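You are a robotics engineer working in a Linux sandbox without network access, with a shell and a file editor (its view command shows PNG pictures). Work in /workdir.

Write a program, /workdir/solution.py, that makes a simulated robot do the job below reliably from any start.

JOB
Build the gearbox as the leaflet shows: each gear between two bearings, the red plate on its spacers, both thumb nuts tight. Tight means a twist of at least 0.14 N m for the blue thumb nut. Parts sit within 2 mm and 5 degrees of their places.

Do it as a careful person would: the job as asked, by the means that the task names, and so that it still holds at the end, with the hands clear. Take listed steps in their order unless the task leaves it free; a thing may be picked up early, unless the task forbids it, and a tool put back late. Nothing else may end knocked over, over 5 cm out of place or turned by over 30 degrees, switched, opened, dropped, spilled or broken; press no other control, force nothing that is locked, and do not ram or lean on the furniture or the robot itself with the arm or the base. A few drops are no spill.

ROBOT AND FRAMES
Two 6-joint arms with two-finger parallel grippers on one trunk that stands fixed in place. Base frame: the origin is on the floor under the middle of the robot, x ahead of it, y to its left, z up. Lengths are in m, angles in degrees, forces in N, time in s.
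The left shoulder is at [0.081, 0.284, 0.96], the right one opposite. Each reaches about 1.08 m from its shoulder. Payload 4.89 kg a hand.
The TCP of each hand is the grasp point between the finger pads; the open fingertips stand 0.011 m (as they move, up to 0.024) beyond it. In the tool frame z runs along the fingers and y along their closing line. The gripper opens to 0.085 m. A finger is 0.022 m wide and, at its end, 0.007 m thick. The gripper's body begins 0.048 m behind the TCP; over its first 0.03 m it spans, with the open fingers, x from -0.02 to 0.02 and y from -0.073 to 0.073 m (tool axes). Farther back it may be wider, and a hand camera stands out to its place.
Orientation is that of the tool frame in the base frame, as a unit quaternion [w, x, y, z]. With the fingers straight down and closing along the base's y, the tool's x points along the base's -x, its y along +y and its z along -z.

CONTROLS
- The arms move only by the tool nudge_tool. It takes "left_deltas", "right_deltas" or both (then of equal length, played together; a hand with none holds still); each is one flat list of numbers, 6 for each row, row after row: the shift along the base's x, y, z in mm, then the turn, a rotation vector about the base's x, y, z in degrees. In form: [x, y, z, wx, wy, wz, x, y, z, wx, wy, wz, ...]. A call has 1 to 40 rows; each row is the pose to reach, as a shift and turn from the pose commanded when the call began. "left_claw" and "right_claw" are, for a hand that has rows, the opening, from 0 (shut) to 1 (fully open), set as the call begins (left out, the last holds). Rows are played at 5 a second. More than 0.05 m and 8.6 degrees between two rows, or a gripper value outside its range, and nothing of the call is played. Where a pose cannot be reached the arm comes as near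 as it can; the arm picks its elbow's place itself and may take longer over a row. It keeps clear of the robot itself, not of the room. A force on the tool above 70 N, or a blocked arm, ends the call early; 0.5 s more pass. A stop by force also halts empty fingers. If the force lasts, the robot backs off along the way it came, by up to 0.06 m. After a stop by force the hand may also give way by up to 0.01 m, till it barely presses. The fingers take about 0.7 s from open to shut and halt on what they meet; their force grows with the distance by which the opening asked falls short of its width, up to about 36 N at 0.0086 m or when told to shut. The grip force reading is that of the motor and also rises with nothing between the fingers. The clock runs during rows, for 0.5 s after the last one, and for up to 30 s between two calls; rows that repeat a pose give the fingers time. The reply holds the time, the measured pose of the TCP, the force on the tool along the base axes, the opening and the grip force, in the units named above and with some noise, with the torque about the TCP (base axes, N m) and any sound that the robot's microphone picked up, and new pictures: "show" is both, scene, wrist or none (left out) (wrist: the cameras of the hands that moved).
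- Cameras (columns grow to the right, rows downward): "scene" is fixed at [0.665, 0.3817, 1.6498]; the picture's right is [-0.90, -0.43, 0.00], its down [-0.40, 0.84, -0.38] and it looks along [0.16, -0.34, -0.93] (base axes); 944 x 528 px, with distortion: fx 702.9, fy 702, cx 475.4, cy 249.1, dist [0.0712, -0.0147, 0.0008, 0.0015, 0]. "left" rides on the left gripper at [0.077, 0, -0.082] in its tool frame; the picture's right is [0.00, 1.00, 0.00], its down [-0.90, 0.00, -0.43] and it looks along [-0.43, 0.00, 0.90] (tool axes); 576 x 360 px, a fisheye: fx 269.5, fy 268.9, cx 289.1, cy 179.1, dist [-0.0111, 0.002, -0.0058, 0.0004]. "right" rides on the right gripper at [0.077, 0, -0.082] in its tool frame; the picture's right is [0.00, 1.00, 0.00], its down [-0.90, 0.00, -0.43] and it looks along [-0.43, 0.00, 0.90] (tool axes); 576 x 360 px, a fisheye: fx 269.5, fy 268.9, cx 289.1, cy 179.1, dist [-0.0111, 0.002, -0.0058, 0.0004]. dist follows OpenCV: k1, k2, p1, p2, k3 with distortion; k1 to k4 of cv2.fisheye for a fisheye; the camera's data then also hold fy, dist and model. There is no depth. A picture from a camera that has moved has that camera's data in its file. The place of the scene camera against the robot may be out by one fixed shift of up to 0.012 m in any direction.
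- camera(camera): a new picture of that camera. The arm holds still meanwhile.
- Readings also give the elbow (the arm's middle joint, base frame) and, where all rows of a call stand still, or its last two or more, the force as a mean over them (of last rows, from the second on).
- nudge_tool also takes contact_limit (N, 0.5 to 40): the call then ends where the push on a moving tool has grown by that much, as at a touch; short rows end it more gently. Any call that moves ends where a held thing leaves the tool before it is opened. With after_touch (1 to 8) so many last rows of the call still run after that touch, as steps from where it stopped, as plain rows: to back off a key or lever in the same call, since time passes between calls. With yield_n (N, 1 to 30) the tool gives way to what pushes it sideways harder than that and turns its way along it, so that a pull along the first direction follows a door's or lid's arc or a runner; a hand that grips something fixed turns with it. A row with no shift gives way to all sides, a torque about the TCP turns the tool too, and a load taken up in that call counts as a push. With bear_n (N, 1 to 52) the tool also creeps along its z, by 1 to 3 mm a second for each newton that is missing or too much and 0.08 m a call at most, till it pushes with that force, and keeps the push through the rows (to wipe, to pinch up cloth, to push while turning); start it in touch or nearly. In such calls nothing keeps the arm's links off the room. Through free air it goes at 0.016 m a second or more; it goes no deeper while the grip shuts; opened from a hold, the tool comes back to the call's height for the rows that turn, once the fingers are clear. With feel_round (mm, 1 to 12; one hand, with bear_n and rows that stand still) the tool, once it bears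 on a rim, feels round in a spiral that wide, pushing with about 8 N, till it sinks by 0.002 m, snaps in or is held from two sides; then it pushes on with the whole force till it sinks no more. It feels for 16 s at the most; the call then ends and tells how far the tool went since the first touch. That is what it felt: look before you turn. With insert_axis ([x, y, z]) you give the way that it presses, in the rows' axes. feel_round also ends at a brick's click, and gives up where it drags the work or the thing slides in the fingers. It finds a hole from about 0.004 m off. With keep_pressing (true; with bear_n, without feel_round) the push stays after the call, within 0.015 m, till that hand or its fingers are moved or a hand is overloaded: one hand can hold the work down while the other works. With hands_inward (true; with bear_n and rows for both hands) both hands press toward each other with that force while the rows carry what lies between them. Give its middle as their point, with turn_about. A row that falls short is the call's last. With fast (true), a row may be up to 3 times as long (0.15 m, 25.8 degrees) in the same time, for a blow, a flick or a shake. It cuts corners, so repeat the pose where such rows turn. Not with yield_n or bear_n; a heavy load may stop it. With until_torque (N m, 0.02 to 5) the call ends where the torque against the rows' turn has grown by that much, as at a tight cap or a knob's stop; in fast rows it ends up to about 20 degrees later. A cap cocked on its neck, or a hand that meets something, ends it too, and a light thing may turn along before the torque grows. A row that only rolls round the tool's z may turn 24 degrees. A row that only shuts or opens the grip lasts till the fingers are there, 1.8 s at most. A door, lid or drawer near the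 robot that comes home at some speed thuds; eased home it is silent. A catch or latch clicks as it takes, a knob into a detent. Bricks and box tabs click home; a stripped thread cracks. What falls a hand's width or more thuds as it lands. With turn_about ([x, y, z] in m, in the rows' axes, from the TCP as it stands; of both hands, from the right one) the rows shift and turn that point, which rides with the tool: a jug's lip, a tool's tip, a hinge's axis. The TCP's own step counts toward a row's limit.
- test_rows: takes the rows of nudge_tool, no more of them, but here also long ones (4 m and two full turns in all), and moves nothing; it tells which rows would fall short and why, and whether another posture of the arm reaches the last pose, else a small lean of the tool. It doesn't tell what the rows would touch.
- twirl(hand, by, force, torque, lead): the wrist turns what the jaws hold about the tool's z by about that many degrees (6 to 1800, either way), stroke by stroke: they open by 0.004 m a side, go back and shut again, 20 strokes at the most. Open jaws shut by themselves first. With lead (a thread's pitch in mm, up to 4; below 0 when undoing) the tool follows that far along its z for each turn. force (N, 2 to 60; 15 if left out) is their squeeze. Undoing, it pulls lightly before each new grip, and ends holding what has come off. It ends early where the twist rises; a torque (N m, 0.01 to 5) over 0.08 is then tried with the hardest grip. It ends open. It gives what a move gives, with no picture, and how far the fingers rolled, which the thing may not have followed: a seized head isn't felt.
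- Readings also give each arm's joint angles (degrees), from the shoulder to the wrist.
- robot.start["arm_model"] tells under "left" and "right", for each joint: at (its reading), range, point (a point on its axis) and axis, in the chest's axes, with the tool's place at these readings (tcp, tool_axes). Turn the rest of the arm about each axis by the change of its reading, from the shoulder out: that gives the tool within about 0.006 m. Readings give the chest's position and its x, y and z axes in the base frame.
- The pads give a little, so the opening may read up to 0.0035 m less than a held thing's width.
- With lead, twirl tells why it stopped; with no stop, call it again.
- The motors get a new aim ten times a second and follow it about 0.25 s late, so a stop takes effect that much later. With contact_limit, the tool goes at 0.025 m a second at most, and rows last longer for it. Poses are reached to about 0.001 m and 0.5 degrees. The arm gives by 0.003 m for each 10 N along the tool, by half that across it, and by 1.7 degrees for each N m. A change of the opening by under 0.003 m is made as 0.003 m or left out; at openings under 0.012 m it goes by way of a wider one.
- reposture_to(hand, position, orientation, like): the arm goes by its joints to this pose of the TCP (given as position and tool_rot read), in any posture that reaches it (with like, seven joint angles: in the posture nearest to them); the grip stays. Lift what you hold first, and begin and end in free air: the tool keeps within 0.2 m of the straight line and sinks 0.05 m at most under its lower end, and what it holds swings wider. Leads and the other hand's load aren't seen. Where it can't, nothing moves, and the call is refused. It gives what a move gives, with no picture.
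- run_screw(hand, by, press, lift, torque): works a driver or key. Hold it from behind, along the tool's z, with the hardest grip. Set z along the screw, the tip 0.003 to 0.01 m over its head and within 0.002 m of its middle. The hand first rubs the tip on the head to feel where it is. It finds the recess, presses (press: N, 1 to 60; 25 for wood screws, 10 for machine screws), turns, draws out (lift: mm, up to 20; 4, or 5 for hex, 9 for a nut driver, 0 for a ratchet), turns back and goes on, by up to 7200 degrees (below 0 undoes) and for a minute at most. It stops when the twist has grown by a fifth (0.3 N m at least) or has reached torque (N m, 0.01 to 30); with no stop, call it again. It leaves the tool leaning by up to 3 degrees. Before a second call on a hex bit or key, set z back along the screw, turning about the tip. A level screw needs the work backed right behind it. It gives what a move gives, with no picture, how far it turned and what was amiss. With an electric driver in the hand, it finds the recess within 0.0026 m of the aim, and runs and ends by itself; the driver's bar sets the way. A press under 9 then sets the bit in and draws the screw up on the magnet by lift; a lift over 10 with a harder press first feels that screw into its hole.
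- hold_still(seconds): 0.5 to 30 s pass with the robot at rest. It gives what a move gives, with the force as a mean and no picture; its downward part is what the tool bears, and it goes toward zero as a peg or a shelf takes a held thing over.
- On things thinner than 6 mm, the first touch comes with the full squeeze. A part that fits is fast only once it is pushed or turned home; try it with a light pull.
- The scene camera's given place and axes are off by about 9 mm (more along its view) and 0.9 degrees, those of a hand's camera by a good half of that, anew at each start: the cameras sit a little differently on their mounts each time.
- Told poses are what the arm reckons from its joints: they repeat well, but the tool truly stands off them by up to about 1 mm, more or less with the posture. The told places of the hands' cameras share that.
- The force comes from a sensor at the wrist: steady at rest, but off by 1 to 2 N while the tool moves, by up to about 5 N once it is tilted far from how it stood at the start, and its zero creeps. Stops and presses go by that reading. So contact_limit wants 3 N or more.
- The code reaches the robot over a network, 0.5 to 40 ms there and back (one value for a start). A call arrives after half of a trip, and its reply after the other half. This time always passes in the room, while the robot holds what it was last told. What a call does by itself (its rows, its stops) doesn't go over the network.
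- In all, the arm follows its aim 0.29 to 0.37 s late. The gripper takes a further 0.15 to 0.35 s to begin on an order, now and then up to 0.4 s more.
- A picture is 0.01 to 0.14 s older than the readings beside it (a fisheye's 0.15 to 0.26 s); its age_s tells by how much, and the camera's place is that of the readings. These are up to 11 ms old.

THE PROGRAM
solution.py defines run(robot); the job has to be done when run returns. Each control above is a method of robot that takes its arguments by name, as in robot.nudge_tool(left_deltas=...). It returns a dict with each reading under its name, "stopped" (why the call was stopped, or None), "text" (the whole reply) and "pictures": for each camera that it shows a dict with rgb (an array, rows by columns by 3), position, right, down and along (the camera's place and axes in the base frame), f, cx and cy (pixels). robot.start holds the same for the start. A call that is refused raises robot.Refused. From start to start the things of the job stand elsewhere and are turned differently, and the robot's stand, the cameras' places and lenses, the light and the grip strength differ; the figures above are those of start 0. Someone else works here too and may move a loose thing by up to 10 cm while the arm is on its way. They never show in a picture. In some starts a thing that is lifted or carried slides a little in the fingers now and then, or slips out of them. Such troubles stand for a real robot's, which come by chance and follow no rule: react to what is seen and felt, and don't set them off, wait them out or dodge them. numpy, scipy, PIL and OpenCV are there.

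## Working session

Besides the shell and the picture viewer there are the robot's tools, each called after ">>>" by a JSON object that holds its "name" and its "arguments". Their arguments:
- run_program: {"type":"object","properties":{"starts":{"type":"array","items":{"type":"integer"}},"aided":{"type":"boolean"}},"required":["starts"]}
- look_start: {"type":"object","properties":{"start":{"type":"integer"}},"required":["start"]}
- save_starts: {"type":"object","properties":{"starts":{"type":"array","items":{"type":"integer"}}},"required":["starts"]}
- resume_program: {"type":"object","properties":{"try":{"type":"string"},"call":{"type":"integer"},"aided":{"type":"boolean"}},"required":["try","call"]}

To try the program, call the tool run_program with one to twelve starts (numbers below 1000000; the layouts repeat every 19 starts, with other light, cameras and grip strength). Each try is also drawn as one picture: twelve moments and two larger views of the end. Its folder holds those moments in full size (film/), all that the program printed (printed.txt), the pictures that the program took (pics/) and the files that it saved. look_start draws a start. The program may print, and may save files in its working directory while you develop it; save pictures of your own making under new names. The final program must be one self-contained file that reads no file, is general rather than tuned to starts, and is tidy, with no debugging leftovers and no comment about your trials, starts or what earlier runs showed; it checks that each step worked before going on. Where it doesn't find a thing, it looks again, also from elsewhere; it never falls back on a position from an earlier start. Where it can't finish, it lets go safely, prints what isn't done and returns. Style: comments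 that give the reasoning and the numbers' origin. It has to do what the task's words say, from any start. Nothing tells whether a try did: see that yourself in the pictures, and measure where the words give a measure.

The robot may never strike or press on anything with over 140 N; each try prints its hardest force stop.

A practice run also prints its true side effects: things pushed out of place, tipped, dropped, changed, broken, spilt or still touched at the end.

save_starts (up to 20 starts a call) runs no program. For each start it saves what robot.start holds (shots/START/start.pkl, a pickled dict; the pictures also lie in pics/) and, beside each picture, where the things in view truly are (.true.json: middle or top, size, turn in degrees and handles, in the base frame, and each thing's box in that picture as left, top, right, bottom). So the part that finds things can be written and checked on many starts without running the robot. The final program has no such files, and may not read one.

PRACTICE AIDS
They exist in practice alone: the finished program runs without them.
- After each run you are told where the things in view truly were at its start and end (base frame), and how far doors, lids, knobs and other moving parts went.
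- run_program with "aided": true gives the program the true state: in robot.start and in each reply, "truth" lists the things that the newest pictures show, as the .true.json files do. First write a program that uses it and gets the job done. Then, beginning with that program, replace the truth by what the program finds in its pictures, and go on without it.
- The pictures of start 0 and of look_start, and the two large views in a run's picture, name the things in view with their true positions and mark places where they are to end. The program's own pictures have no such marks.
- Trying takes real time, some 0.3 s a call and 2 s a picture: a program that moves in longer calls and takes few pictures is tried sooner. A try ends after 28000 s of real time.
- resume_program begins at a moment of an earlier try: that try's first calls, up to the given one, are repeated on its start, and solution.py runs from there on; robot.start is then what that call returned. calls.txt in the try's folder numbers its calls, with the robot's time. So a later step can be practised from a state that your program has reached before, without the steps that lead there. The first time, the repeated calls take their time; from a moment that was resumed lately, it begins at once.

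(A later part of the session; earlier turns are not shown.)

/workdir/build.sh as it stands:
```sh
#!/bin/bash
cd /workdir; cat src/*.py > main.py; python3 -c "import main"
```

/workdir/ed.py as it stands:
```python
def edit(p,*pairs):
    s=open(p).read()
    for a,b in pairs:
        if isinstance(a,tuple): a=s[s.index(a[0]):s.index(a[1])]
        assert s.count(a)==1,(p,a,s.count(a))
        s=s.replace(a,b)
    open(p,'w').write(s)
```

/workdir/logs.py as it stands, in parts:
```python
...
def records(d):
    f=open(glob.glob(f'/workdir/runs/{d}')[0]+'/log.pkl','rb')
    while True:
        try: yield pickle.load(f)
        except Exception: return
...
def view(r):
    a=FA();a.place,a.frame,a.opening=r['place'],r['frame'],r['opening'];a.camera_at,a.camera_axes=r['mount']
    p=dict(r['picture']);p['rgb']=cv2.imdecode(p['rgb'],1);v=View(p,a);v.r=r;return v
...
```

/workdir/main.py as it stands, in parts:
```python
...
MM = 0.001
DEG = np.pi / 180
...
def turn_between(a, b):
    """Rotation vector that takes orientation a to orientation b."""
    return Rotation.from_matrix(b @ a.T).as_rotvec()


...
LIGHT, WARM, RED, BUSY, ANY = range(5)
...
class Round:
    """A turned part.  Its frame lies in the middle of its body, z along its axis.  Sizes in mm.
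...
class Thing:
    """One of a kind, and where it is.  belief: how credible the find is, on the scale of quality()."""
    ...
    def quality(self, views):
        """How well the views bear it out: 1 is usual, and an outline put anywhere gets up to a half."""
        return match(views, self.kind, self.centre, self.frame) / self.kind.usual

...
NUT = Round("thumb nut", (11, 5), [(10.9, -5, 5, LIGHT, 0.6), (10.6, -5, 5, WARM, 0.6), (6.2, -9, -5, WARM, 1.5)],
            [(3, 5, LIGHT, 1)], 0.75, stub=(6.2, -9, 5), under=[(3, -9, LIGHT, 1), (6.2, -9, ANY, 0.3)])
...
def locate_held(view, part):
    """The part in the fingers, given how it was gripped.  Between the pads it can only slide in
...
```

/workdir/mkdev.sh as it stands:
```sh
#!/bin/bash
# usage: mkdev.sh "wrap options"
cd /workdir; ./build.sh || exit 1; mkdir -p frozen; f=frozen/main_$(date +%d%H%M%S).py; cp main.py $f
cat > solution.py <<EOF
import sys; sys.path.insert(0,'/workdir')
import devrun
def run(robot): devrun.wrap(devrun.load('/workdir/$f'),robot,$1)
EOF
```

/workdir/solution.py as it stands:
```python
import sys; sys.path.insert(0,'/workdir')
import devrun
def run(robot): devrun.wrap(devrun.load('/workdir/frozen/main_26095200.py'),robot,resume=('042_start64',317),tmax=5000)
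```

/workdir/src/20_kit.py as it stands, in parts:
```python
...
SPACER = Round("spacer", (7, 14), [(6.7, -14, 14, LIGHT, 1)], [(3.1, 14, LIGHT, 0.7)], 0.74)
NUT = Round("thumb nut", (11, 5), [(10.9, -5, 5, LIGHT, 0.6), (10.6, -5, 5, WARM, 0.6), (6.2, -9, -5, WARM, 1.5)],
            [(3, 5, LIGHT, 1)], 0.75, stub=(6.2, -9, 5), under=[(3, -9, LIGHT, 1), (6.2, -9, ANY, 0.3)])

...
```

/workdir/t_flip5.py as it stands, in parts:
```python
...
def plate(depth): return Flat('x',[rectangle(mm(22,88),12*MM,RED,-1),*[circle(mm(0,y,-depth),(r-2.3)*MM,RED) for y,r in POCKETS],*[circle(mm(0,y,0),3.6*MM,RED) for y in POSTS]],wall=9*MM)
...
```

```bash
cd /workdir; export OMP_NUM_THREADS=1 OPENBLAS_NUM_THREADS=1; cat > t_nuts6.py <<'EOF'
from logs import *
np.set_printoptions(suppress=True,linewidth=220,precision=2)
def model(rims,usual,rings=[(3,5,LIGHT,1)],under=[(3,-9,LIGHT,1),(6.2,-9,ANY,.3)]): return Round("thumb nut",(11,5),rims,rings,usual,stub=(6.2,-9,5),under=under)
K=model([(10.6,-5,5,WARM,1.2),(6.2,-9,-5,WARM,1.5)],.8);E={0:[],1:[]}
for d in sorted(glob.glob('runs/042_start*')+glob.glob('runs/037_start*')):
    for r in records(d[5:]):
        if r['tag']=='fit' and r['held'] and r['held'][0]=='thumb nut' and r['opening']>.017:
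            v=view(r)
            for i,k in enumerate((NUT,K)):
                e=Thing(k,r['place']+r['frame']@r['held'][1],r['frame']@r['held'][2]);s=locate_held(v,e)
                E[i].append((np.linalg.norm(s.centre-e.centre)/MM,np.linalg.norm(turn_between(s.frame,e.frame))/DEG,s.quality([v])))
for i in 0,1: print(len(E[i]));print(np.percentile(E[i],[0,10,50,90,97,100],axis=0).T)
EOF
timeout 570 python3 t_nuts6.py
```

```text
45
[[ 0.02  0.07  0.46  0.94  1.23  1.42]
 [ 0.12  1.32  4.65 11.42 14.14 15.06]
 [ 0.46  0.59  0.75  0.9   0.93  0.94]]
45
[[ 0.    0.08  0.52  0.93  1.25  1.5 ]
 [ 0.03  1.55  6.04 10.31 11.17 11.78]
 [ 0.65  0.7   0.83  0.9   0.91  0.92]]
```

```bash
cd /workdir; grep -h -A3 "inspect.*thumb nut" runs/042_start*/events.txt runs/037_start*/events.txt | grep held | awk '{print}' | cut -c1-120 | sort -t']' -k2 -n | sed -n '1,8p;$p'; grep -c "slid in" runs/042_start*/events.txt runs/037_start*/events.txt runs/040_*/printed.txt | grep -v ':0'; grep -h "slid in" runs/042_start*/events.txt runs/037_start*/events.txt
```

```text
432 1186   call left ['stopped in row 5 (left hand): the held thing left the tool; the commanded pose is now the measure
432 1186 PRINT trouble: the left hand did not get there: stopped in row 5 (left hand): the held thing left the tool; the
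545 1550   call left ['stopped in row 7 (left hand): the held thing left the tool; the commanded pose is now the measure
545 1550 PRINT trouble: the left arm was stopped: stopped in row 7 (left hand): the held thing left the tool; the comman
395 1088  held [-0.1  0.  -0. ] 0.1 q 0.64/0.64 err [-0.5  1.1  1.7] tilt 0
621 1768  held [ 0.5 -0.   0.4] 0.5 q 0.80/0.66 err [ 0.2 -0.8  3.4] tilt 1
361 1020  held [0.2 0.  0.1] 0.9 q 0.62/0.59 err [0.2 0.8 2.4] tilt 2
298 834  held [ 0.3 -0.   0.2] 1.3 q 0.68/0.64 err [0.2 0.  1.8] tilt 0
563 1606  held [-0.1  0.  -0.1] 15.1 q 0.57/0.39 err [ 0.1 -0.  -1.8] tilt 180
runs/037_start16/events.txt:1
runs/037_start21/events.txt:4
runs/040_start51/printed.txt:1
588 1692 PRINT trouble: the thumb nut slid in the fingers
402 1123 PRINT trouble: the thumb nut slid in the fingers
528 1517 PRINT trouble: the thumb nut slid in the fingers
563 1606 PRINT trouble: the thumb nut slid in the fingers
708 1990 PRINT trouble: the thumb nut slid in the fingers
```

```bash
cd /workdir; python3 - <<'EOF'
from ed import edit
edit('src/20_kit.py',
('''NUT = Round("thumb nut", (11, 5), [(10.9, -5, 5, LIGHT, 0.6), (10.6, -5, 5, WARM, 0.6), (6.2, -9, -5, WARM, 1.5)],
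            [(3, 5, LIGHT, 1)], 0.75, stub''','''# A nut shows by its blue: it is darker than the board, but not than the red plate.
NUT = Round("thumb nut", (11, 5), [(10.6, -5, 5, WARM, 1.2), (6.2, -9, -5, WARM, 1.5)],
            [(3, 5, LIGHT, 1)], 0.8, stub'''))
EOF
./mkdev.sh "resume=('042_start64',317),until=14,tmax=1350"
```

```text
(no output)
```

>>> {"name": "resume_program", "arguments": {"try": "042_start64", "call": 317, "aided": true}}

```text
start 64: the program ran to its end; ended at 1027 s after 37 calls; force stops 0; side effects: none; picture: runs/047_start64/film.png
truly, at the start (base frame, m): small sealed bearing middle [0.79, 0.225, 0.752], turned -90.0 degrees; small sealed bearing middle [0.777, 0.143, 0.752], turned 63.0 degrees; small gear middle [0.875, 0.225, 0.767], turned -90.0 degrees; small sealed bearing middle [0.727, 0.225, 0.752], turned 108.0 degrees; small sealed bearing middle [0.715, 0.16, 0.752], turned -90.0 degrees; medium gear middle [0.875, 0.155, 0.767], turned -90.0 degrees; large sealed bearing middle [0.79, -0.155, 0.752], turned -90.0 degrees; large sealed bearing middle [0.79, -0.225, 0.752], turned -90.0 degrees; large gear middle [0.866, -0.149, 0.764], turned -145.0 degrees; gearbox top plate middle [0.705, 0.0, 0.76], turned -90.0 degrees; spacer sleeve middle [0.625, 0.089, 0.746], turned 98.0 degrees; spacer sleeve middle [0.953, -0.035, 0.754], turned 86.0 degrees; blue thumb nut middle [0.908, 0.04, 0.755], turned -90.0 degrees; blue thumb nut middle [0.908, -0.04, 0.755], turned -90.0 degrees; gearbox kit board middle [0.79, 0.0, 0.751], turned -90.0 degrees; gearbox base plate middle [0.825, 0.0, 0.777], turned -90.0 degrees
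truly, at the end (base frame, m): small sealed bearing middle [0.826, 0.013, 0.786], turned 178.0 degrees; small sealed bearing middle [0.826, 0.046, 0.786], turned 18.0 degrees; medium gear middle [0.826, 0.013, 0.773], turned -169.0 degrees; large sealed bearing middle [0.825, -0.033, 0.786], turned 117.0 degrees; large gear middle [0.825, -0.034, 0.773], turned 12.0 degrees; gearbox top plate middle [0.825, 0.0, 0.789], turned -91.0 degrees; spacer sleeve middle [0.827, 0.076, 0.77], turned -153.0 degrees; spacer sleeve middle [0.825, -0.076, 0.77], turned 156.0 degrees; blue thumb nut middle [0.825, -0.076, 0.806], turned -172.0 degrees; blue thumb nut middle [0.826, 0.076, 0.806], turned -10.0 degrees; gearbox base plate middle [0.825, 0.0, 0.777], turned -91.0 degrees; gearbox kit board middle [0.79, 0.0, 0.751], turned -90.0 degrees; gearbox leaflet middle [1.089, -0.071, 0.873], turned -90.0 degrees
real 139 s, sim 1027 s
```

```bash
cd /workdir; cat runs/047_start64/events.txt | cut -c1-200; ./mkdev.sh "resume=('042_start62',277),until=9,tmax=1300"
```

```text
13 917 survey tn [825  46 800] 79
16 961 inspect right thumb nut [825.4  45.8 801.3] tilt 71.8 moved [0.2 0.2 1.2] err [ 1.4 -1.2  0.3] tilt 105
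20 969 pick right grip 26 lean 85 cost 13.6 False gap 0.0192
23 990  feel 3.4 lat [-0.3 -0.3] [-0.9, 0.0, 0.9] 
28 1003 inspect left thumb nut [ 690.2 -122.9  758.6] tilt 90.0 moved [ 1.3 -2.3  0. ] err [-1.8  0.1 -0.4] tilt 90
32 1013 pick left grip 26 lean -30 cost 6.4 True gap 0.0216
33 1020  held [0.1 0.  0.1] -0.5 q 0.90/0.89 err [0.2 0.8 1.9] tilt 2
33 1020  base [-0.5   0.05] [824.51  -0.42] yaw -1.28 
35 1025  feel 1.1 lat [-0.3  0.5] [-1.2, -0.6, -0.4] 
```

>>> {"name": "resume_program", "arguments": {"try": "042_start62", "call": 277, "aided": true}}

```text
start 62: the program ran to its end; ended at 923 s after 39 calls; force stops 0; side effects: none; picture: runs/048_start62/film.png
truly, at the start (base frame, m): small sealed bearing middle [0.79, 0.175, 0.752], turned -90.0 degrees; small sealed bearing middle [0.804, 0.091, 0.752], turned 148.0 degrees; small gear middle [0.875, 0.175, 0.767], turned -90.0 degrees; small sealed bearing middle [0.715, 0.175, 0.752], turned -90.0 degrees; small sealed bearing middle [0.715, 0.11, 0.752], turned -90.0 degrees; medium gear middle [0.875, 0.105, 0.767], turned -90.0 degrees; large sealed bearing middle [0.79, -0.205, 0.752], turned -90.0 degrees; large sealed bearing middle [0.79, -0.275, 0.752], turned -90.0 degrees; large gear middle [0.875, -0.22, 0.767], turned -90.0 degrees; gearbox top plate middle [0.705, -0.05, 0.76], turned -90.0 degrees; spacer sleeve middle [0.692, -0.301, 0.762], turned 28.0 degrees; spacer sleeve middle [0.88, -0.281, 0.762], turned 78.0 degrees; blue thumb nut middle [0.908, -0.01, 0.755], turned -90.0 degrees; blue thumb nut middle [0.908, -0.09, 0.755], turned -90.0 degrees; gearbox kit board middle [0.79, -0.05, 0.751], turned -90.0 degrees; gearbox base plate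 middle [0.825, -0.05, 0.777], turned -90.0 degrees
truly, at the end (base frame, m): small sealed bearing middle [0.825, -0.004, 0.76], turned -167.0 degrees; small sealed bearing middle [0.825, -0.038, 0.786], turned 90.0 degrees; small gear middle [0.825, -0.004, 0.773], turned 162.0 degrees; small sealed bearing middle [0.825, -0.004, 0.786], turned -14.0 degrees; medium gear middle [0.825, -0.038, 0.773], turned -170.0 degrees; large sealed bearing middle [0.825, -0.083, 0.786], turned -22.0 degrees; large gear middle [0.825, -0.083, 0.773], turned 71.0 degrees; gearbox top plate middle [0.705, -0.05, 0.76], turned -90.0 degrees; spacer sleeve middle [0.692, -0.301, 0.762], turned 28.0 degrees; spacer sleeve middle [0.88, -0.281, 0.762], turned 78.0 degrees; blue thumb nut middle [0.908, -0.01, 0.755], turned -90.0 degrees; blue thumb nut middle [0.908, -0.09, 0.755], turned -90.0 degrees; gearbox base plate middle [0.825, -0.05, 0.777], turned -90.0 degrees; gearbox kit board middle [0.79, -0.05, 0.751], turned -90.0 degrees; gearbox leaflet middle [1.138, -0.085, 0.873], turned -84.0 degrees
real 150 s, sim 923 s
```

```bash
cd /workdir; cat runs/048_start62/events.txt | cut -c1-200
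```

```text
13 833 survey rp [705 -50 765] 0; tn [907 -90 758] 0; tn [908 -10 757] 0; sb [745  71 752] 0; sb [820 -21 785] 0; s [ 881 -281  761] 0; s [ 694 -302  760] 0
15 870 inspect right small bearing [821.1 -21.4 782.9] tilt 0.0 moved [ 0.7 -0.2 -1.6] err [ 0.1  0.6 -1.1] tilt 9
19 877 pick right grip 24 lean 0 cost 4.4 True gap 0.0221
20 879  held [-0.8  0.  -0.6] 8.2 q 0.92/0.29 err [ 0.2  0.6 -1.7] tilt 9
20 879  base [-0.26 -0.56] [825.03 -50.06] yaw 0.66 
23 886  feel -0.9 lat [ 0.5 -0.1] [-0.1, 1.2, 0.3] NO TOUCH
26 890  base [0.13 0.17] [825.16 -49.89] yaw 0.49 
26 890 home small bearing 12.9 30 True err [ 0.1  1.  -0.1] tilt 0
28 899 inspect right small bearing [744.9  70.8 751.9] tilt 0.0 moved [-0.3  0.   0. ] err [-0.1 -0.2 -0.1] tilt 0
32 908 pick right grip 24 lean 0 cost 1.2 True gap 0.0213
33 912  held [0. 0. 0.] -0.1 q 0.92/0.92 err [-0.3  0.9 -0.5] tilt 0
33 912  base [0.59 0.07] [825.75 -49.82] yaw 0.99 
36 918  feel -0.3 lat [0.3 0.6] [0.1, -0.1, -0.2] NO TOUCH
39 923  base [-0.23 -0.07] [825.52 -49.89] yaw 0.54 
39 923 home small bearing 45.75 30 True err [ 0.1 -0.1 -0.1] tilt 0
```

```bash
cd /workdir
cp -r src src_v3b; ./mkdev.sh "drop=0.25,tmax=2900,patience=9"
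```

```text
(no output)
```

>>> {"name": "run_program", "arguments": {"starts": [65,66,67,68,69,70,71,72,73], "aided": true}}

```text
start 65: the program ran to its end; ended at 1548 s after 445 calls; force stops 0; side effects: none; picture: runs/049_start65/film.png
truly, at the start (base frame, m): small sealed bearing middle [0.787, 0.256, 0.752], turned -152.0 degrees; small sealed bearing middle [0.792, 0.197, 0.752], turned 83.0 degrees; small gear middle [0.875, 0.275, 0.767], turned -90.0 degrees; small sealed bearing middle [0.715, 0.275, 0.752], turned -90.0 degrees; small sealed bearing middle [0.715, 0.21, 0.752], turned -90.0 degrees; medium gear middle [0.875, 0.205, 0.767], turned -90.0 degrees; large sealed bearing middle [0.79, -0.105, 0.752], turned -90.0 degrees; large sealed bearing middle [0.79, -0.175, 0.752], turned -90.0 degrees; large gear middle [0.875, -0.12, 0.767], turned -90.0 degrees; gearbox top plate middle [0.705, 0.05, 0.76], turned -90.0 degrees; spacer sleeve middle [0.719, -0.207, 0.762], turned 50.0 degrees; spacer sleeve middle [0.644, -0.241, 0.754], turned -141.0 degrees; blue thumb nut middle [0.89, 0.074, 0.755], turned 5.0 degrees; blue thumb nut middle [0.908, 0.01, 0.755], turned -90.0 degrees; gearbox kit board middle [0.79, 0.05, 0.751], turned -90.0 degrees; gearbox base plate middle [0.825, 0.05, 0.777], turned -90.0 degrees
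truly, at the end (base frame, m): small sealed bearing middle [0.825, 0.065, 0.786], turned 4.0 degrees; small gear middle [0.825, 0.097, 0.773], turned 180.0 degrees; small sealed bearing middle [0.825, 0.098, 0.786], turned -169.0 degrees; medium gear middle [0.825, 0.065, 0.773], turned -170.0 degrees; large sealed bearing middle [0.825, 0.019, 0.786], turned -10.0 degrees; large gear middle [0.825, 0.019, 0.773], turned -11.0 degrees; gearbox top plate middle [0.825, 0.052, 0.789], turned -90.0 degrees; spacer sleeve middle [0.825, 0.128, 0.77], turned -3.0 degrees; spacer sleeve middle [0.824, -0.024, 0.77], turned 179.0 degrees; blue thumb nut middle [0.824, -0.025, 0.8], turned -116.0 degrees; blue thumb nut middle [0.825, 0.127, 0.8], turned -165.0 degrees
[160] trouble: let go on purpose
[251] trouble: let go on purpose
[282] trouble: let go on purpose
[310] trouble: the fingers did not close on the thumb nut
[333] trouble: the thumb nut is not where it was seen
[445] the gearbox is built
real 2872 s, sim 1548 s

start 66: the program ran to its end; ended at 1323 s after 394 calls; force stops 0; side effects: none; picture: runs/049_start66/film.png
truly, at the start (base frame, m): small sealed bearing middle [0.79, 0.175, 0.752], turned -90.0 degrees; small sealed bearing middle [0.78, 0.1, 0.752], turned 5.0 degrees; small gear middle [0.861, 0.173, 0.764], turned 71.0 degrees; small sealed bearing middle [0.715, 0.175, 0.752], turned -90.0 degrees; small sealed bearing middle [0.724, 0.094, 0.752], turned 56.0 degrees; medium gear middle [0.875, 0.105, 0.767], turned -90.0 degrees; large sealed bearing middle [0.79, -0.205, 0.752], turned -90.0 degrees; large sealed bearing middle [0.79, -0.275, 0.752], turned -90.0 degrees; large gear middle [0.857, -0.208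, 0.764], turned -36.0 degrees; gearbox top plate middle [0.705, -0.05, 0.76], turned -90.0 degrees; spacer sleeve middle [0.893, -0.046, 0.762], turned 129.0 degrees; spacer sleeve middle [0.629, -0.204, 0.754], turned -125.0 degrees; blue thumb nut middle [0.908, -0.01, 0.755], turned -90.0 degrees; blue thumb nut middle [0.908, -0.09, 0.755], turned -90.0 degrees; gearbox kit board middle [0.79, -0.05, 0.751], turned -90.0 degrees; gearbox base plate middle [0.825, -0.05, 0.777], turned -90.0 degrees
truly, at the end (base frame, m): small sealed bearing middle [0.825, -0.003, 0.786], turned -100.0 degrees; small sealed bearing middle [0.824, -0.036, 0.786], turned 64.0 degrees; small gear middle [0.825, -0.004, 0.773], turned -18.0 degrees; medium gear middle [0.825, -0.036, 0.773], turned -164.0 degrees; large sealed bearing middle [0.824, -0.082, 0.786], turned -11.0 degrees; large gear middle [0.824, -0.082, 0.773], turned 63.0 degrees; gearbox top plate middle [0.824, -0.049, 0.789], turned -90.0 degrees; spacer sleeve middle [0.825, 0.026, 0.77], turned -171.0 degrees; spacer sleeve middle [0.824, -0.126, 0.77], turned -45.0 degrees; blue thumb nut middle [0.824, 0.026, 0.8], turned -162.0 degrees; blue thumb nut middle [0.824, -0.126, 0.8], turned 125.0 degrees
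[41] trouble: let go on purpose
[82] trouble: let go on purpose
[122] trouble: let go on purpose
[164] trouble: let go on purpose
[292] trouble: let go on purpose
[394] the gearbox is built
real 2266 s, sim 1323 s

start 67: the program ran to its end; ended at 1486 s after 459 calls; force stops 0; side effects: none; picture: runs/049_start67/film.png
truly, at the start (base frame, m): small sealed bearing middle [0.79, 0.225, 0.752], turned -90.0 degrees; small sealed bearing middle [0.796, 0.147, 0.752], turned -118.0 degrees; small gear middle [0.875, 0.225, 0.767], turned -90.0 degrees; small sealed bearing middle [0.713, 0.207, 0.752], turned -23.0 degrees; small sealed bearing middle [0.715, 0.16, 0.752], turned -90.0 degrees; medium gear middle [0.877, 0.172, 0.764], turned -77.0 degrees; large sealed bearing middle [0.79, -0.155, 0.752], turned -90.0 degrees; large sealed bearing middle [0.79, -0.225, 0.752], turned -90.0 degrees; large gear middle [0.875, -0.17, 0.767], turned -90.0 degrees; gearbox top plate middle [0.705, 0.0, 0.76], turned -90.0 degrees; spacer sleeve middle [0.905, 0.118, 0.762], turned -32.0 degrees; spacer sleeve middle [0.65, -0.054, 0.762], turned 34.0 degrees; blue thumb nut middle [0.894, 0.026, 0.755], turned -72.0 degrees; blue thumb nut middle [0.911, -0.025, 0.755], turned 139.0 degrees; gearbox kit board middle [0.79, 0.0, 0.751], turned -90.0 degrees; gearbox base plate middle [0.825, 0.0, 0.777], turned -90.0 degrees
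truly, at the end (base frame, m): small sealed bearing middle [0.824, 0.046, 0.786], turned 180.0 degrees; small gear middle [0.824, 0.046, 0.773], turned 179.0 degrees; small sealed bearing middle [0.824, 0.013, 0.786], turned 8.0 degrees; medium gear middle [0.824, 0.013, 0.773], turned 123.0 degrees; large sealed bearing middle [0.824, -0.033, 0.786], turned 26.0 degrees; large gear middle [0.824, -0.033, 0.773], turned -10.0 degrees; gearbox top plate middle [0.824, 0.0, 0.789], turned -90.0 degrees; spacer sleeve middle [0.825, 0.076, 0.77], turned -112.0 degrees; spacer sleeve middle [0.823, -0.076, 0.77], turned 107.0 degrees; blue thumb nut middle [0.823, -0.076, 0.8], turned -153.0 degrees; blue thumb nut middle [0.824, 0.076, 0.8], turned 65.0 degrees
[55] trouble: let go on purpose
[146] trouble: the right arm was stopped: stopped in row 10 (right hand): the held thing left the tool; the commanded pose is now the measured one
[252] trouble: let go on purpose
[314] trouble: let go on purpose
[354] trouble: let go on purpose
[459] the gearbox is built
real 2572 s, sim 1486 s

start 68: the program ran to its end; ended at 1704 s after 509 calls; force stops 0; side effects: gearbox small high on the floor; picture: runs/049_start68/film.png
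truly, at the start (base frame, m): small sealed bearing middle [0.84, 0.275, 0.752], turned -90.0 degrees; small sealed bearing middle [0.84, 0.21, 0.752], turned -90.0 degrees; small gear middle [0.916, 0.257, 0.764], turned 171.0 degrees; small sealed bearing middle [0.765, 0.275, 0.752], turned -90.0 degrees; small sealed bearing middle [0.765, 0.21, 0.752], turned -90.0 degrees; medium gear middle [0.925, 0.205, 0.767], turned -90.0 degrees; large sealed bearing middle [0.84, -0.105, 0.752], turned -90.0 degrees; large sealed bearing middle [0.84, -0.175, 0.752], turned -90.0 degrees; large gear middle [0.925, -0.12, 0.767], turned -90.0 degrees; gearbox top plate middle [0.755, 0.05, 0.76], turned -90.0 degrees; spacer sleeve middle [0.756, -0.074, 0.762], turned -150.0 degrees; spacer sleeve middle [0.702, -0.244, 0.754], turned -48.0 degrees; blue thumb nut middle [0.941, 0.104, 0.755], turned 106.0 degrees; blue thumb nut middle [0.958, 0.01, 0.755], turned -90.0 degrees
truly, at the end (base frame, m): small sealed bearing middle [0.48, 0.165, 0.011], turned 0.0 degrees; small gear middle [0.875, 0.096, 0.773], turned 72.0 degrees; small sealed bearing middle [0.875, 0.063, 0.786], turned 152.0 degrees; medium gear middle [0.875, 0.063, 0.773], turned -139.0 degrees; large sealed bearing middle [0.875, 0.018, 0.786], turned -136.0 degrees; large gear middle [0.875, 0.018, 0.773], turned -90.0 degrees; gearbox top plate middle [0.755, 0.05, 0.76], turned -90.0 degrees; spacer sleeve middle [0.756, -0.074, 0.762], turned -150.0 degrees; spacer sleeve middle [0.702, -0.244, 0.754], turned -48.0 degrees; blue thumb nut middle [0.919, 0.095, 0.755], turned 115.0 degrees; blue thumb nut middle [0.958, 0.01, 0.755], turned -90.0 degrees
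[50] trouble: the fingers did not close on the large bearing
[76] trouble: the left arm was stopped: stopped in row 9 (left hand): the held thing left the tool; the commanded pose is now the measured one
[152] trouble: let go on purpose
[180] trouble: let go on purpose
[221] trouble: the right arm was stopped: stopped in row 4 (right hand): the held thing left the tool; the commanded pose is now the measured one
[287] trouble: let go on purpose
[329] trouble: let go on purpose
[355] trouble: the small bearing could not be gripped as it lay
[376] trouble: the small bearing is not where it was seen
[400] trouble: the left hand did not get there: stopped in row 7 (left hand): the force on the tool changed by as much as was asked; the commanded pose now lies on the row's line, as far along as the tool got
[421] trouble: the small bearing is not where it was seen
[442] trouble: the small bearing is not where it was seen
[466] trouble: the fingers did not close on the small bearing
[486] trouble: the small bearing is not where it was seen
[506] trouble: the small bearing is not where it was seen
[506] giving up: it failed too often
[509] not done: place small bearing, place spacer, place spacer, place red plate, place thumb nut, place thumb nut, tighten thumb nut, tighten thumb nut
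real 2700 s, sim 1704 s

start 69: the program ran to its end; ended at 1430 s after 418 calls; force stops 0; side effects: none; picture: runs/049_start69/film.png
truly, at the start (base frame, m): small sealed bearing middle [0.796, 0.216, 0.752], turned -36.0 degrees; small sealed bearing middle [0.79, 0.16, 0.752], turned -90.0 degrees; small gear middle [0.89, 0.208, 0.764], turned 99.0 degrees; small sealed bearing middle [0.714, 0.208, 0.752], turned 8.0 degrees; small sealed bearing middle [0.696, 0.164, 0.752], turned -70.0 degrees; medium gear middle [0.875, 0.155, 0.767], turned -90.0 degrees; large sealed bearing middle [0.79, -0.155, 0.752], turned -90.0 degrees; large sealed bearing middle [0.79, -0.225, 0.752], turned -90.0 degrees; large gear middle [0.875, -0.17, 0.767], turned -90.0 degrees; gearbox top plate middle [0.705, 0.0, 0.76], turned -90.0 degrees; spacer sleeve middle [0.953, -0.056, 0.754], turned 30.0 degrees; spacer sleeve middle [0.717, -0.293, 0.754], turned 131.0 degrees; blue thumb nut middle [0.927, 0.045, 0.755], turned 17.0 degrees; blue thumb nut middle [0.909, -0.053, 0.755], turned -3.0 degrees; gearbox kit board middle [0.79, 0.0, 0.751], turned -90.0 degrees; gearbox base plate middle [0.825, 0.0, 0.777], turned -90.0 degrees
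truly, at the end (base frame, m): small sealed bearing middle [0.825, 0.047, 0.786], turned -117.0 degrees; small gear middle [0.825, 0.047, 0.773], turned 140.0 degrees; small sealed bearing middle [0.824, 0.014, 0.786], turned -75.0 degrees; medium gear middle [0.824, 0.014, 0.773], turned -170.0 degrees; large sealed bearing middle [0.824, -0.031, 0.786], turned -3.0 degrees; large gear middle [0.824, -0.032, 0.773], turned -10.0 degrees; gearbox top plate middle [0.824, 0.001, 0.789], turned -91.0 degrees; blue thumb nut middle [0.825, 0.077, 0.8], turned -83.0 degrees; blue thumb nut middle [0.823, -0.075, 0.8], turned -137.0 degrees
[39] trouble: let go on purpose
[116] trouble: let go on purpose
[142] trouble: the small gear slid in the fingers
[200] trouble: let go on purpose
[305] trouble: let go on purpose
[418] the gearbox is built
real 2537 s, sim 1430 s

start 70: the program ran to its end; ended at 1481 s after 440 calls; force stops 0; side effects: none; picture: runs/049_start70/film.png
truly, at the start (base frame, m): small sealed bearing middle [0.79, 0.325, 0.752], turned -90.0 degrees; small sealed bearing middle [0.79, 0.26, 0.752], turned -90.0 degrees; small gear middle [0.894, 0.341, 0.764], turned 124.0 degrees; small sealed bearing middle [0.715, 0.325, 0.752], turned -90.0 degrees; small sealed bearing middle [0.715, 0.26, 0.752], turned -90.0 degrees; medium gear middle [0.882, 0.272, 0.764], turned 56.0 degrees; large sealed bearing middle [0.804, -0.074, 0.752], turned -4.0 degrees; large sealed bearing middle [0.79, -0.125, 0.752], turned -90.0 degrees; large gear middle [0.875, -0.07, 0.767], turned -90.0 degrees; gearbox top plate middle [0.705, 0.1, 0.76], turned -90.0 degrees; spacer sleeve middle [0.747, -0.093, 0.762], turned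 -69.0 degrees; spacer sleeve middle [0.904, -0.019, 0.762], turned -24.0 degrees; blue thumb nut middle [0.893, 0.157, 0.755], turned -173.0 degrees; blue thumb nut middle [0.908, 0.06, 0.755], turned -90.0 degrees; gearbox kit board middle [0.79, 0.1, 0.751], turned -90.0 degrees; gearbox base plate middle [0.825, 0.1, 0.777], turned -90.0 degrees
truly, at the end (base frame, m): small gear middle [0.824, 0.147, 0.773], turned 79.0 degrees; small sealed bearing middle [0.824, 0.114, 0.786], turned 180.0 degrees; small sealed bearing middle [0.824, 0.147, 0.786], turned 154.0 degrees; medium gear middle [0.824, 0.114, 0.773], turned -83.0 degrees; large sealed bearing middle [0.824, 0.068, 0.786], turned -161.0 degrees; large gear middle [0.824, 0.068, 0.773], turned -10.0 degrees; gearbox top plate middle [0.824, 0.101, 0.789], turned -90.0 degrees; spacer sleeve middle [0.824, 0.025, 0.77], turned -128.0 degrees; blue thumb nut middle [0.824, 0.025, 0.8], turned 66.0 degrees; blue thumb nut middle [0.825, 0.177, 0.8], turned 172.0 degrees
[67] trouble: let go on purpose
[120] trouble: let go on purpose
[175] trouble: let go on purpose
[293] trouble: let go on purpose
[324] trouble: let go on purpose
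[440] the gearbox is built
real 2583 s, sim 1480 s

start 71: the program ran to its end; ended at 2052 s after 598 calls; force stops 0; side effects: none; picture: runs/049_start71/film.png
truly, at the start (base frame, m): small sealed bearing middle [0.84, 0.275, 0.752], turned -90.0 degrees; small sealed bearing middle [0.84, 0.21, 0.752], turned -90.0 degrees; small gear middle [0.925, 0.275, 0.767], turned -90.0 degrees; small sealed bearing middle [0.765, 0.275, 0.752], turned -90.0 degrees; small sealed bearing middle [0.765, 0.21, 0.752], turned -90.0 degrees; medium gear middle [0.925, 0.205, 0.767], turned -90.0 degrees; large sealed bearing middle [0.84, -0.105, 0.752], turned -90.0 degrees; large sealed bearing middle [0.84, -0.163, 0.752], turned -148.0 degrees; large gear middle [0.925, -0.12, 0.767], turned -90.0 degrees; gearbox top plate middle [0.755, 0.05, 0.76], turned -90.0 degrees; spacer sleeve middle [0.938, -0.211, 0.762], turned 136.0 degrees; spacer sleeve middle [0.972, -0.058, 0.762], turned 6.0 degrees; blue thumb nut middle [0.958, 0.09, 0.755], turned -90.0 degrees; blue thumb nut middle [0.958, 0.01, 0.755], turned -90.0 degrees
truly, at the end (base frame, m): small sealed bearing middle [0.875, 0.062, 0.786], turned 109.0 degrees; small gear middle [0.875, 0.095, 0.773], turned 179.0 degrees; small sealed bearing middle [0.875, 0.095, 0.786], turned -174.0 degrees; medium gear middle [0.875, 0.062, 0.773], turned -170.0 degrees; large sealed bearing middle [0.875, 0.017, 0.786], turned -25.0 degrees; large gear middle [0.874, 0.017, 0.773], turned -20.0 degrees; gearbox top plate middle [0.875, 0.05, 0.789], turned -90.0 degrees; spacer sleeve middle [0.875, 0.125, 0.77], turned 25.0 degrees; blue thumb nut middle [0.875, 0.125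, 0.8], turned -136.0 degrees; blue thumb nut middle [0.875, -0.027, 0.8], turned -156.0 degrees
[63] trouble: let go on purpose
[100] trouble: the fingers did not close on the small bearing
[124] trouble: let go on purpose
[152] trouble: let go on purpose
[180] trouble: let go on purpose
[261] trouble: let go on purpose
[289] trouble: let go on purpose
[411] trouble: let go on purpose
[466] trouble: let go on purpose
[598] the gearbox is built
real 3688 s, sim 2052 s

start 72: the program ran to its end; ended at 1697 s after 480 calls; force stops 0; side effects: none; picture: runs/049_start72/film.png
truly, at the start (base frame, m): small sealed bearing middle [0.805, 0.335, 0.752], turned 29.0 degrees; small sealed bearing middle [0.794, 0.278, 0.752], turned -104.0 degrees; small gear middle [0.875, 0.325, 0.767], turned -90.0 degrees; small sealed bearing middle [0.715, 0.325, 0.752], turned -90.0 degrees; small sealed bearing middle [0.715, 0.26, 0.752], turned -90.0 degrees; medium gear middle [0.875, 0.255, 0.767], turned -90.0 degrees; large sealed bearing middle [0.79, -0.055, 0.752], turned -90.0 degrees; large sealed bearing middle [0.79, -0.125, 0.752], turned -90.0 degrees; large gear middle [0.908, -0.074, 0.764], turned 7.0 degrees; gearbox top plate middle [0.705, 0.1, 0.76], turned -90.0 degrees; spacer sleeve middle [0.626, -0.111, 0.754], turned -49.0 degrees; spacer sleeve middle [0.659, -0.026, 0.762], turned -34.0 degrees; blue thumb nut middle [0.908, 0.14, 0.755], turned -90.0 degrees; blue thumb nut middle [0.908, 0.06, 0.755], turned -90.0 degrees
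truly, at the end (base frame, m): small sealed bearing middle [0.825, 0.147, 0.786], turned -61.0 degrees; small gear middle [0.825, 0.147, 0.773], turned 75.0 degrees; small sealed bearing middle [0.824, 0.114, 0.786], turned -180.0 degrees; medium gear middle [0.824, 0.114, 0.773], turned -10.0 degrees; large sealed bearing middle [0.824, 0.068, 0.786], turned -150.0 degrees; large gear middle [0.824, 0.068, 0.773], turned -60.0 degrees; gearbox top plate middle [0.824, 0.1, 0.789], turned -91.0 degrees; spacer sleeve middle [0.824, 0.025, 0.77], turned -110.0 degrees; spacer sleeve middle [0.825, 0.177, 0.77], turned -100.0 degrees; blue thumb nut middle [0.824, 0.025, 0.8], turned 157.0 degrees; blue thumb nut middle [0.825, 0.177, 0.8], turned 11.0 degrees
[78] trouble: let go on purpose
[106] trouble: let go on purpose
[147] trouble: let go on purpose
[183] trouble: the large gear is not where it was seen
[207] trouble: let go on purpose
[234] trouble: let go on purpose
[378] trouble: let go on purpose
[480] the gearbox is built
real 3154 s, sim 1697 s

start 73: the program ran to its end; ended at 1543 s after 445 calls; force stops 0; side effects: none; picture: runs/049_start73/film.png
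truly, at the start (base frame, m): small sealed bearing middle [0.79, 0.225, 0.752], turned -90.0 degrees; small sealed bearing middle [0.79, 0.16, 0.752], turned -90.0 degrees; small gear middle [0.875, 0.225, 0.767], turned -90.0 degrees; small sealed bearing middle [0.715, 0.225, 0.752], turned -90.0 degrees; small sealed bearing middle [0.735, 0.149, 0.752], turned 156.0 degrees; medium gear middle [0.859, 0.162, 0.764], turned 1.0 degrees; large sealed bearing middle [0.79, -0.155, 0.752], turned -90.0 degrees; large sealed bearing middle [0.773, -0.215, 0.752], turned 17.0 degrees; large gear middle [0.875, -0.17, 0.767], turned -90.0 degrees; gearbox top plate middle [0.705, 0.0, 0.76], turned -90.0 degrees; spacer sleeve middle [0.927, -0.077, 0.762], turned 173.0 degrees; spacer sleeve middle [0.866, -0.231, 0.762], turned -178.0 degrees; blue thumb nut middle [0.908, 0.04, 0.755], turned -90.0 degrees; blue thumb nut middle [0.908, -0.04, 0.755], turned -90.0 degrees; gearbox kit board middle [0.79, 0.0, 0.751], turned -90.0 degrees; gearbox base plate middle [0.825, 0.0, 0.777], turned -90.0 degrees
truly, at the end (base frame, m): small sealed bearing middle [0.826, 0.047, 0.786], turned -167.0 degrees; small gear middle [0.826, 0.047, 0.773], turned 179.0 degrees; small sealed bearing middle [0.825, 0.015, 0.786], turned -160.0 degrees; medium gear middle [0.825, 0.014, 0.773], turned -80.0 degrees; large sealed bearing middle [0.824, -0.032, 0.786], turned 108.0 degrees; large gear middle [0.825, -0.032, 0.773], turned -12.0 degrees; gearbox top plate middle [0.825, 0.001, 0.789], turned -91.0 degrees; spacer sleeve middle [0.826, 0.077, 0.77], turned -123.0 degrees; spacer sleeve middle [0.824, -0.075, 0.77], turned 92.0 degrees; blue thumb nut middle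 [0.826, 0.077, 0.8], turned 172.0 degrees; blue thumb nut middle [0.824, -0.075, 0.8], turned 130.0 degrees
[65] trouble: the left arm was stopped: stopped in row 10 (left hand): the held thing left the tool; the commanded pose is now the measured one
[145] trouble: let go on purpose
[172] trouble: let go on purpose
[200] trouble: let go on purpose
[227] trouble: let go on purpose
[258] trouble: let go on purpose
[307] trouble: the left arm was stopped: stopped in row 7 (left hand): the held thing left the tool; the commanded pose is now the measured one
[445] the gearbox is built
real 2766 s, sim 1543 s
```

```bash
cd /workdir; awk '$1>=285 && $1<=470' runs/049_start68/events.txt | cut -c1-230; export OMP_NUM_THREADS=1 OPENBLAS_NUM_THREADS=1; python3 - <<'EOF'
from logs import *
last=None
for r in records('049_start68'):
    if r['n']<325 or r['n']>400: continue
    T=[(t['centre'],t['tilt']) for t in r['truth'] or [] if t['name']=='small sealed bearing' and abs(t['centre'][0]-.875)>.004]
    print(r['n'],r['tag'],T) if T else None
EOF
```

```text
285 899 pick left grip 28 lean 0 cost 1.2 True gap 0.0216
286 902 LETGO small bearing [848. 100. 824.]
287 904 PRINT trouble: let go on purpose
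291 911  base [-0.08 -0.13] [874.93  50.11] yaw -0.22 
293 916 home small bearing 12.9 30 False err [-0.   0.  25.7] tilt 0
306 945 survey rp [754  50 764] 0; tn [957  11 757] 0; tn [940 104 757] 0; sb [840 210 752] 0; sb [844  94 760] 0; s [754 -74 762] 0; s [ 703 -244  754] 0
309 971 inspect left small bearing [844.6  93.5 759.7] tilt 0.0 moved [ 0.9 -0.  -0.1] err [-0.4  0.5 -0.3] tilt 0
313 979 pick left grip 28 lean -5 cost 3.8 True gap 0.0219
314 983  held [-1.1  0.  -0.8] -1.3 q 0.94/0.47 err [-0.2  0.6 -0.2] tilt 0
314 983  base [-0.19  0.28] [874.74  50.38] yaw -0.45 
317 990  feel -0.4 lat [0.2 0.3] [1.3, -0.3, 0.2] NO TOUCH
320 994  base [0.12 0.  ] [874.86  50.39] yaw -0.42 
320 994 home small bearing 12.9 30 True err [-0.   0.3 -0.3] tilt 0
323 1004 inspect left small bearing [839.8 210.3 751.7] tilt 0.0 moved [ 0.2  0.3 -0.3] err [-0.2  0.3 -0.3] tilt 0
327 1012 pick left grip 28 lean 0 cost 1.2 True gap 0.0216
328 1015 LETGO small bearing [866. 125. 824.]
329 1017   call left ['heard: thud'] [0.8752 0.0957 0.8469] 
329 1017 PRINT trouble: let go on purpose
333 1025  base [ 0.1  -0.05] [874.96  50.34] yaw -0.29 
335 1030 home small bearing 45.75 30 False err [ 0.2  0.1 25.7] tilt 0
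348 1063 survey rp [754  50 764] 0; tn [956  10 757] 0; tn [940 104 756] 0; sb [939 104 757] 0; s [ 702 -244  755] 0; s [755 -74 762] 0
351 1103 inspect left small bearing [940.7 106.2 758. ] tilt 0.0 moved [1.5 1.9 0.6] err [65.7 10.2 -2. ] tilt 0
355 1123 PRINT trouble: the small bearing could not be gripped as it lay
358 1130  base [-0.3  -0.28] [874.66  50.06] yaw -0.29 
360 1135 home small bearing 45.75 30 False err [-0.1 -0.2 25.7] tilt 0
373 1162 survey rp [754  50 765] 0; tn [928 100 757] 0; tn [957  11 757] 0; sb [928 100 758] 0; s [756 -73 762] 0; s [ 703 -245  754] 0
376 1202 PRINT trouble: the small bearing is not where it was seen
379 1206  base [ 0.06 -0.21] [874.72  49.85] yaw -0.19 
381 1211 home small bearing 45.75 30 False err [-0.1 -0.4 25.7] tilt 0
394 1240 survey rp [754  50 764] 0; tn [957  10 757] 0; tn [929  99 756] 0; sb [928  99 757] 0; s [755 -74 762] 0; s [ 704 -245  752] 0
397 1280 inspect left small bearing [930.  101.4 756.9] tilt 0.0 moved [ 1.8  2.7 -0. ] err [55.   5.4 -3.1] tilt 0
400 1303 PRINT trouble: the left hand did not get there: stopped in row 7 (left hand): the force on the tool changed by as much as was asked; the commanded pose now lies on the row's line, as far along as the tool got
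403 1309  base [ 0.13 -0.01] [874.84  49.84] yaw -0.18 
405 1314 home small bearing 45.75 30 False err [-0.  -0.4 25.7] tilt 0
418 1347 survey rp [753  49 765] 0; tn [957  10 757] 0; tn [918  95 756] 0; sb [918  95 757] 0; s [ 703 -244  755] 0; s [755 -74 762] 0
421 1387 PRINT trouble: the small bearing is not where it was seen
424 1390  base [-0.27 -0.73] [874.57  49.11] yaw -0.20 
426 1396 home small bearing 45.75 30 False err [-0.3 -1.1 25.7] tilt 0
439 1423 survey rp [754  50 764] 0; tn [957  11 757] 0; tn [918  96 757] 0; sb [751 334 746] 90; s [756 -74 762] 0; s [ 703 -245  753] 0
442 1461 PRINT trouble: the small bearing is not where it was seen
445 1467  base [0.47 0.84] [875.04  49.95] yaw -0.13 
447 1472 home small bearing 45.75 30 False err [ 0.1 -0.3 25.7] tilt 0
460 1501 survey rp [754  50 764] 0; tn [957  11 757] 0; tn [918  95 756] 0; sb [918  95 757] 0; s [755 -74 762] 0; s [ 703 -244  754] 0
463 1540 inspect left small bearing [916.1  97.6 762.2] tilt 0.0 moved [-1.8  2.6  5. ] err [41.1  1.6  2.2] tilt 0
466 1547 PRINT trouble: the fingers did not close on the small bearing
469 1551  base [-0.44  0.32] [874.6   50.26] yaw -0.13 
333 resight [([0.48, 0.165, 0.011], 90)]
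334 is_home [([0.48, 0.165, 0.011], 90)]
335 is_home [([0.48, 0.165, 0.011], 90)]
336 survey [([0.48, 0.165, 0.011], 90)]
337 survey [([0.48, 0.165, 0.011], 90)]
338 survey [([0.48, 0.165, 0.011], 90)]
339 survey [([0.48, 0.165, 0.011], 90)]
340 survey [([0.48, 0.165, 0.011], 90)]
341 survey [([0.48, 0.165, 0.011], 90)]
343 survey [([0.48, 0.165, 0.011], 90)]
344 survey [([0.48, 0.165, 0.011], 90)]
345 survey [([0.48, 0.165, 0.011], 90)]
346 survey [([0.48, 0.165, 0.011], 90)]
347 survey [([0.48, 0.165, 0.011], 90)]
348 survey [([0.48, 0.165, 0.011], 90)]
350 inspect [([0.48, 0.165, 0.011], 90)]
351 inspect [([0.48, 0.165, 0.011], 90)]
358 resight [([0.48, 0.165, 0.011], 90)]
359 is_home [([0.48, 0.165, 0.011], 90)]
360 is_home [([0.48, 0.165, 0.011], 90)]
361 survey [([0.48, 0.165, 0.011], 90)]
362 survey [([0.48, 0.165, 0.011], 90)]
363 survey [([0.48, 0.165, 0.011], 90)]
364 survey [([0.48, 0.165, 0.011], 90)]
365 survey [([0.48, 0.165, 0.011], 90)]
366 survey [([0.48, 0.165, 0.011], 90)]
368 survey [([0.48, 0.165, 0.011], 90)]
369 survey [([0.48, 0.165, 0.011], 90)]
370 survey [([0.48, 0.165, 0.011], 90)]
371 survey [([0.48, 0.165, 0.011], 90)]
372 survey [([0.48, 0.165, 0.011], 90)]
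373 survey [([0.48, 0.165, 0.011], 90)]
375 inspect [([0.48, 0.165, 0.011], 90)]
376 inspect [([0.48, 0.165, 0.011], 90)]
379 resight [([0.48, 0.165, 0.011], 90)]
380 is_home [([0.48, 0.165, 0.011], 90)]
381 is_home [([0.48, 0.165, 0.011], 90)]
382 survey [([0.48, 0.165, 0.011], 90)]
383 survey [([0.48, 0.165, 0.011], 90)]
384 survey [([0.48, 0.165, 0.011], 90)]
385 survey [([0.48, 0.165, 0.011], 90)]
386 survey [([0.48, 0.165, 0.011], 90)]
387 survey [([0.48, 0.165, 0.011], 90)]
389 survey [([0.48, 0.165, 0.011], 90)]
390 survey [([0.48, 0.165, 0.011], 90)]
391 survey [([0.48, 0.165, 0.011], 90)]
392 survey [([0.48, 0.165, 0.011], 90)]
393 survey [([0.48, 0.165, 0.011], 90)]
394 survey [([0.48, 0.165, 0.011], 90)]
396 inspect [([0.48, 0.165, 0.011], 90)]
397 inspect [([0.48, 0.165, 0.011], 90)]
```

```bash
cd /workdir; awk '$1>=278 && $1<=365' runs/049_start65/events.txt | cut -c1-200; echo; awk '$1>=90 && $1<=122' runs/049_start71/events.txt | cut -c1-160; echo;  awk '$1>=42 && $1<=72' runs/049_start68/events.txt | cut -c1-260; echo; awk '$1>=176 && $1<=205' runs/049_start72/events.txt | cut -c1-260
```

```text
280 740 pick left grip 33 lean 75 cost 11.9 True gap 0.0212
281 741 LETGO thumb nut [840. 114. 833.]
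282 743 PRINT trouble: let go on purpose
286 752  base [-0.13 -0.12] [825.02  50.72] yaw -0.22 
291 760 home thumb nut 76 52 False err [ 1.3 28.7  6.8] tilt 98
304 788 survey tn [825  97 800] 90
307 827 inspect left thumb nut [825.7  97.2 800.5] tilt 90.0 moved [0.4 0.2 0. ] err [ 1.7 -0.8 -0.5] tilt 98
310 835 PRINT trouble: the fingers did not close on the thumb nut
313 842  base [0.23 0.61] [825.25  51.33] yaw -0.15 
318 850 home thumb nut 76 52 False err [ 2.4 30.3  7.8] tilt 80
331 880 survey tn [ 876 -119  756] 34
333 916 PRINT trouble: the thumb nut is not where it was seen
336 921  base [-0.29 -0.26] [824.96  51.07] yaw -0.13 
342 932 home thumb nut 76 52 False err [ 2.1 30.1  7.8] tilt 80
355 960 survey tn [826  97 800] 78
357 998 inspect right thumb nut [824.8  97.1 800.7] tilt 90.0 moved [-1.3  0.4  0.8] err [1.8 0.1 0.7] tilt 80
361 1006 pick right grip 33 lean 90 cost 15.4 False gap 0.0212
365 1029  feel 0.9 lat [-0.2 -0.3] [-0.7, 0.8, 0.1] 

90 294  held [ 0. -0.  0.] 0.3 q 0.96/0.96 err [-0.2  0.3 -0.3] tilt 0
90 294  base [ 0.19 -0.2 ] [875.01  49.95] yaw 0.22 
92 300  feel 1.1 lat [-0.3 -0.6] [0.2, -0.3, 1.2] 
95 305  base [-0.23 -0.38] [874.78  49.58] yaw 0.04 
95 305 home small bearing 12.9 4 True err [-0.2 -0.5 -0.2] tilt 0
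97 311 inspect left small bearing [841.4 257.4 751.8] tilt 0.0 moved [0.3 0.1 0. ] err [-0.6 -0.6 -0.2] tilt 0
100 318 PRINT trouble: the fingers did not close on the small bearing
115 349 survey rp [755  50 764] 0; sg [924 275 769] 0; lb [ 840 -105  752] 0; tn [958  90 757] 0; tn [958  10 756] 0; sb [840 210 752] 0; sb [765 210 751] 0; sb
118 384 inspect left small bearing [790.8 247.5 751.8] tilt 0.0 moved [-0.3 -0.2  0.4] err [-0.2 -0.5 -0.2] tilt 0
122 393 pick left grip 22 lean 0 cost 1.0 True gap 0.0216

42 147  feel -0.8 lat [ 0.3 -0.4] [0.4, 0.3, 0.2] NO TOUCH
47 160 inspect left large bearing [ 728.3 -139.5  751.7] tilt 0.0 moved [ 0.1 -0.4  0. ] err [ 0.3  0.5 -0.3] tilt 0
50 167 PRINT trouble: the fingers did not close on the large bearing
53 172  base [ 0.13 -0.11] [874.88  50.19] yaw -0.17 
55 177 home large bearing -32.5 4 False err [ 34.8 122.7   7.7] tilt 0
68 208 survey rp [754  49 765] 0; sg [916 257 764] 0; lb [ 723 -205  752] 0; lb [ 840 -105  751] 0; tn [957  10 757] 0; tn [940 104 757] 0; sb [840 210 752] 0; sb [765 275 752] 0; sb [840 275 752] 0; sb [765 210 752] 0; lg [ 925 -119  765] 0; s [ 703 -244  754
71 242 inspect left large bearing [ 722.6 -204.5  751.7] tilt 0.0 moved [-0.1  0.5 -0.6] err [-0.4 -0.5 -0.3] tilt 0

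177 547  feel -0.0 lat [0.2 0.3] [0.1, -0.8, 0.7] NO TOUCH
180 552  base [-0.3  0.2] [824.61 100.18] yaw 0.01 
180 552 home small gear 45.75 17 True err [-0.4 -0.1 -0.1] tilt 0
183 563 PRINT trouble: the large gear is not where it was seen
198 594 survey rp [704 100 764] 0; lb [ 790 -125  751] 0; tn [908  60 756] 0; tn [908 140 756] 0; sb [714 325 752] 0; sb [804 335 752] 0; lg [905 -13 762] 0; s [ 625 -112  754] 0; s [658 -26 763] 0
201 620 inspect right large gear [904.9 -13.7 763.9] tilt 0.0 moved [-0.2 -0.3  1.4] err [-0.1  0.3 -0.1] tilt 0
205 629 pick right grip 24 lean -10 cost 1.4 True gap 0.0528
```

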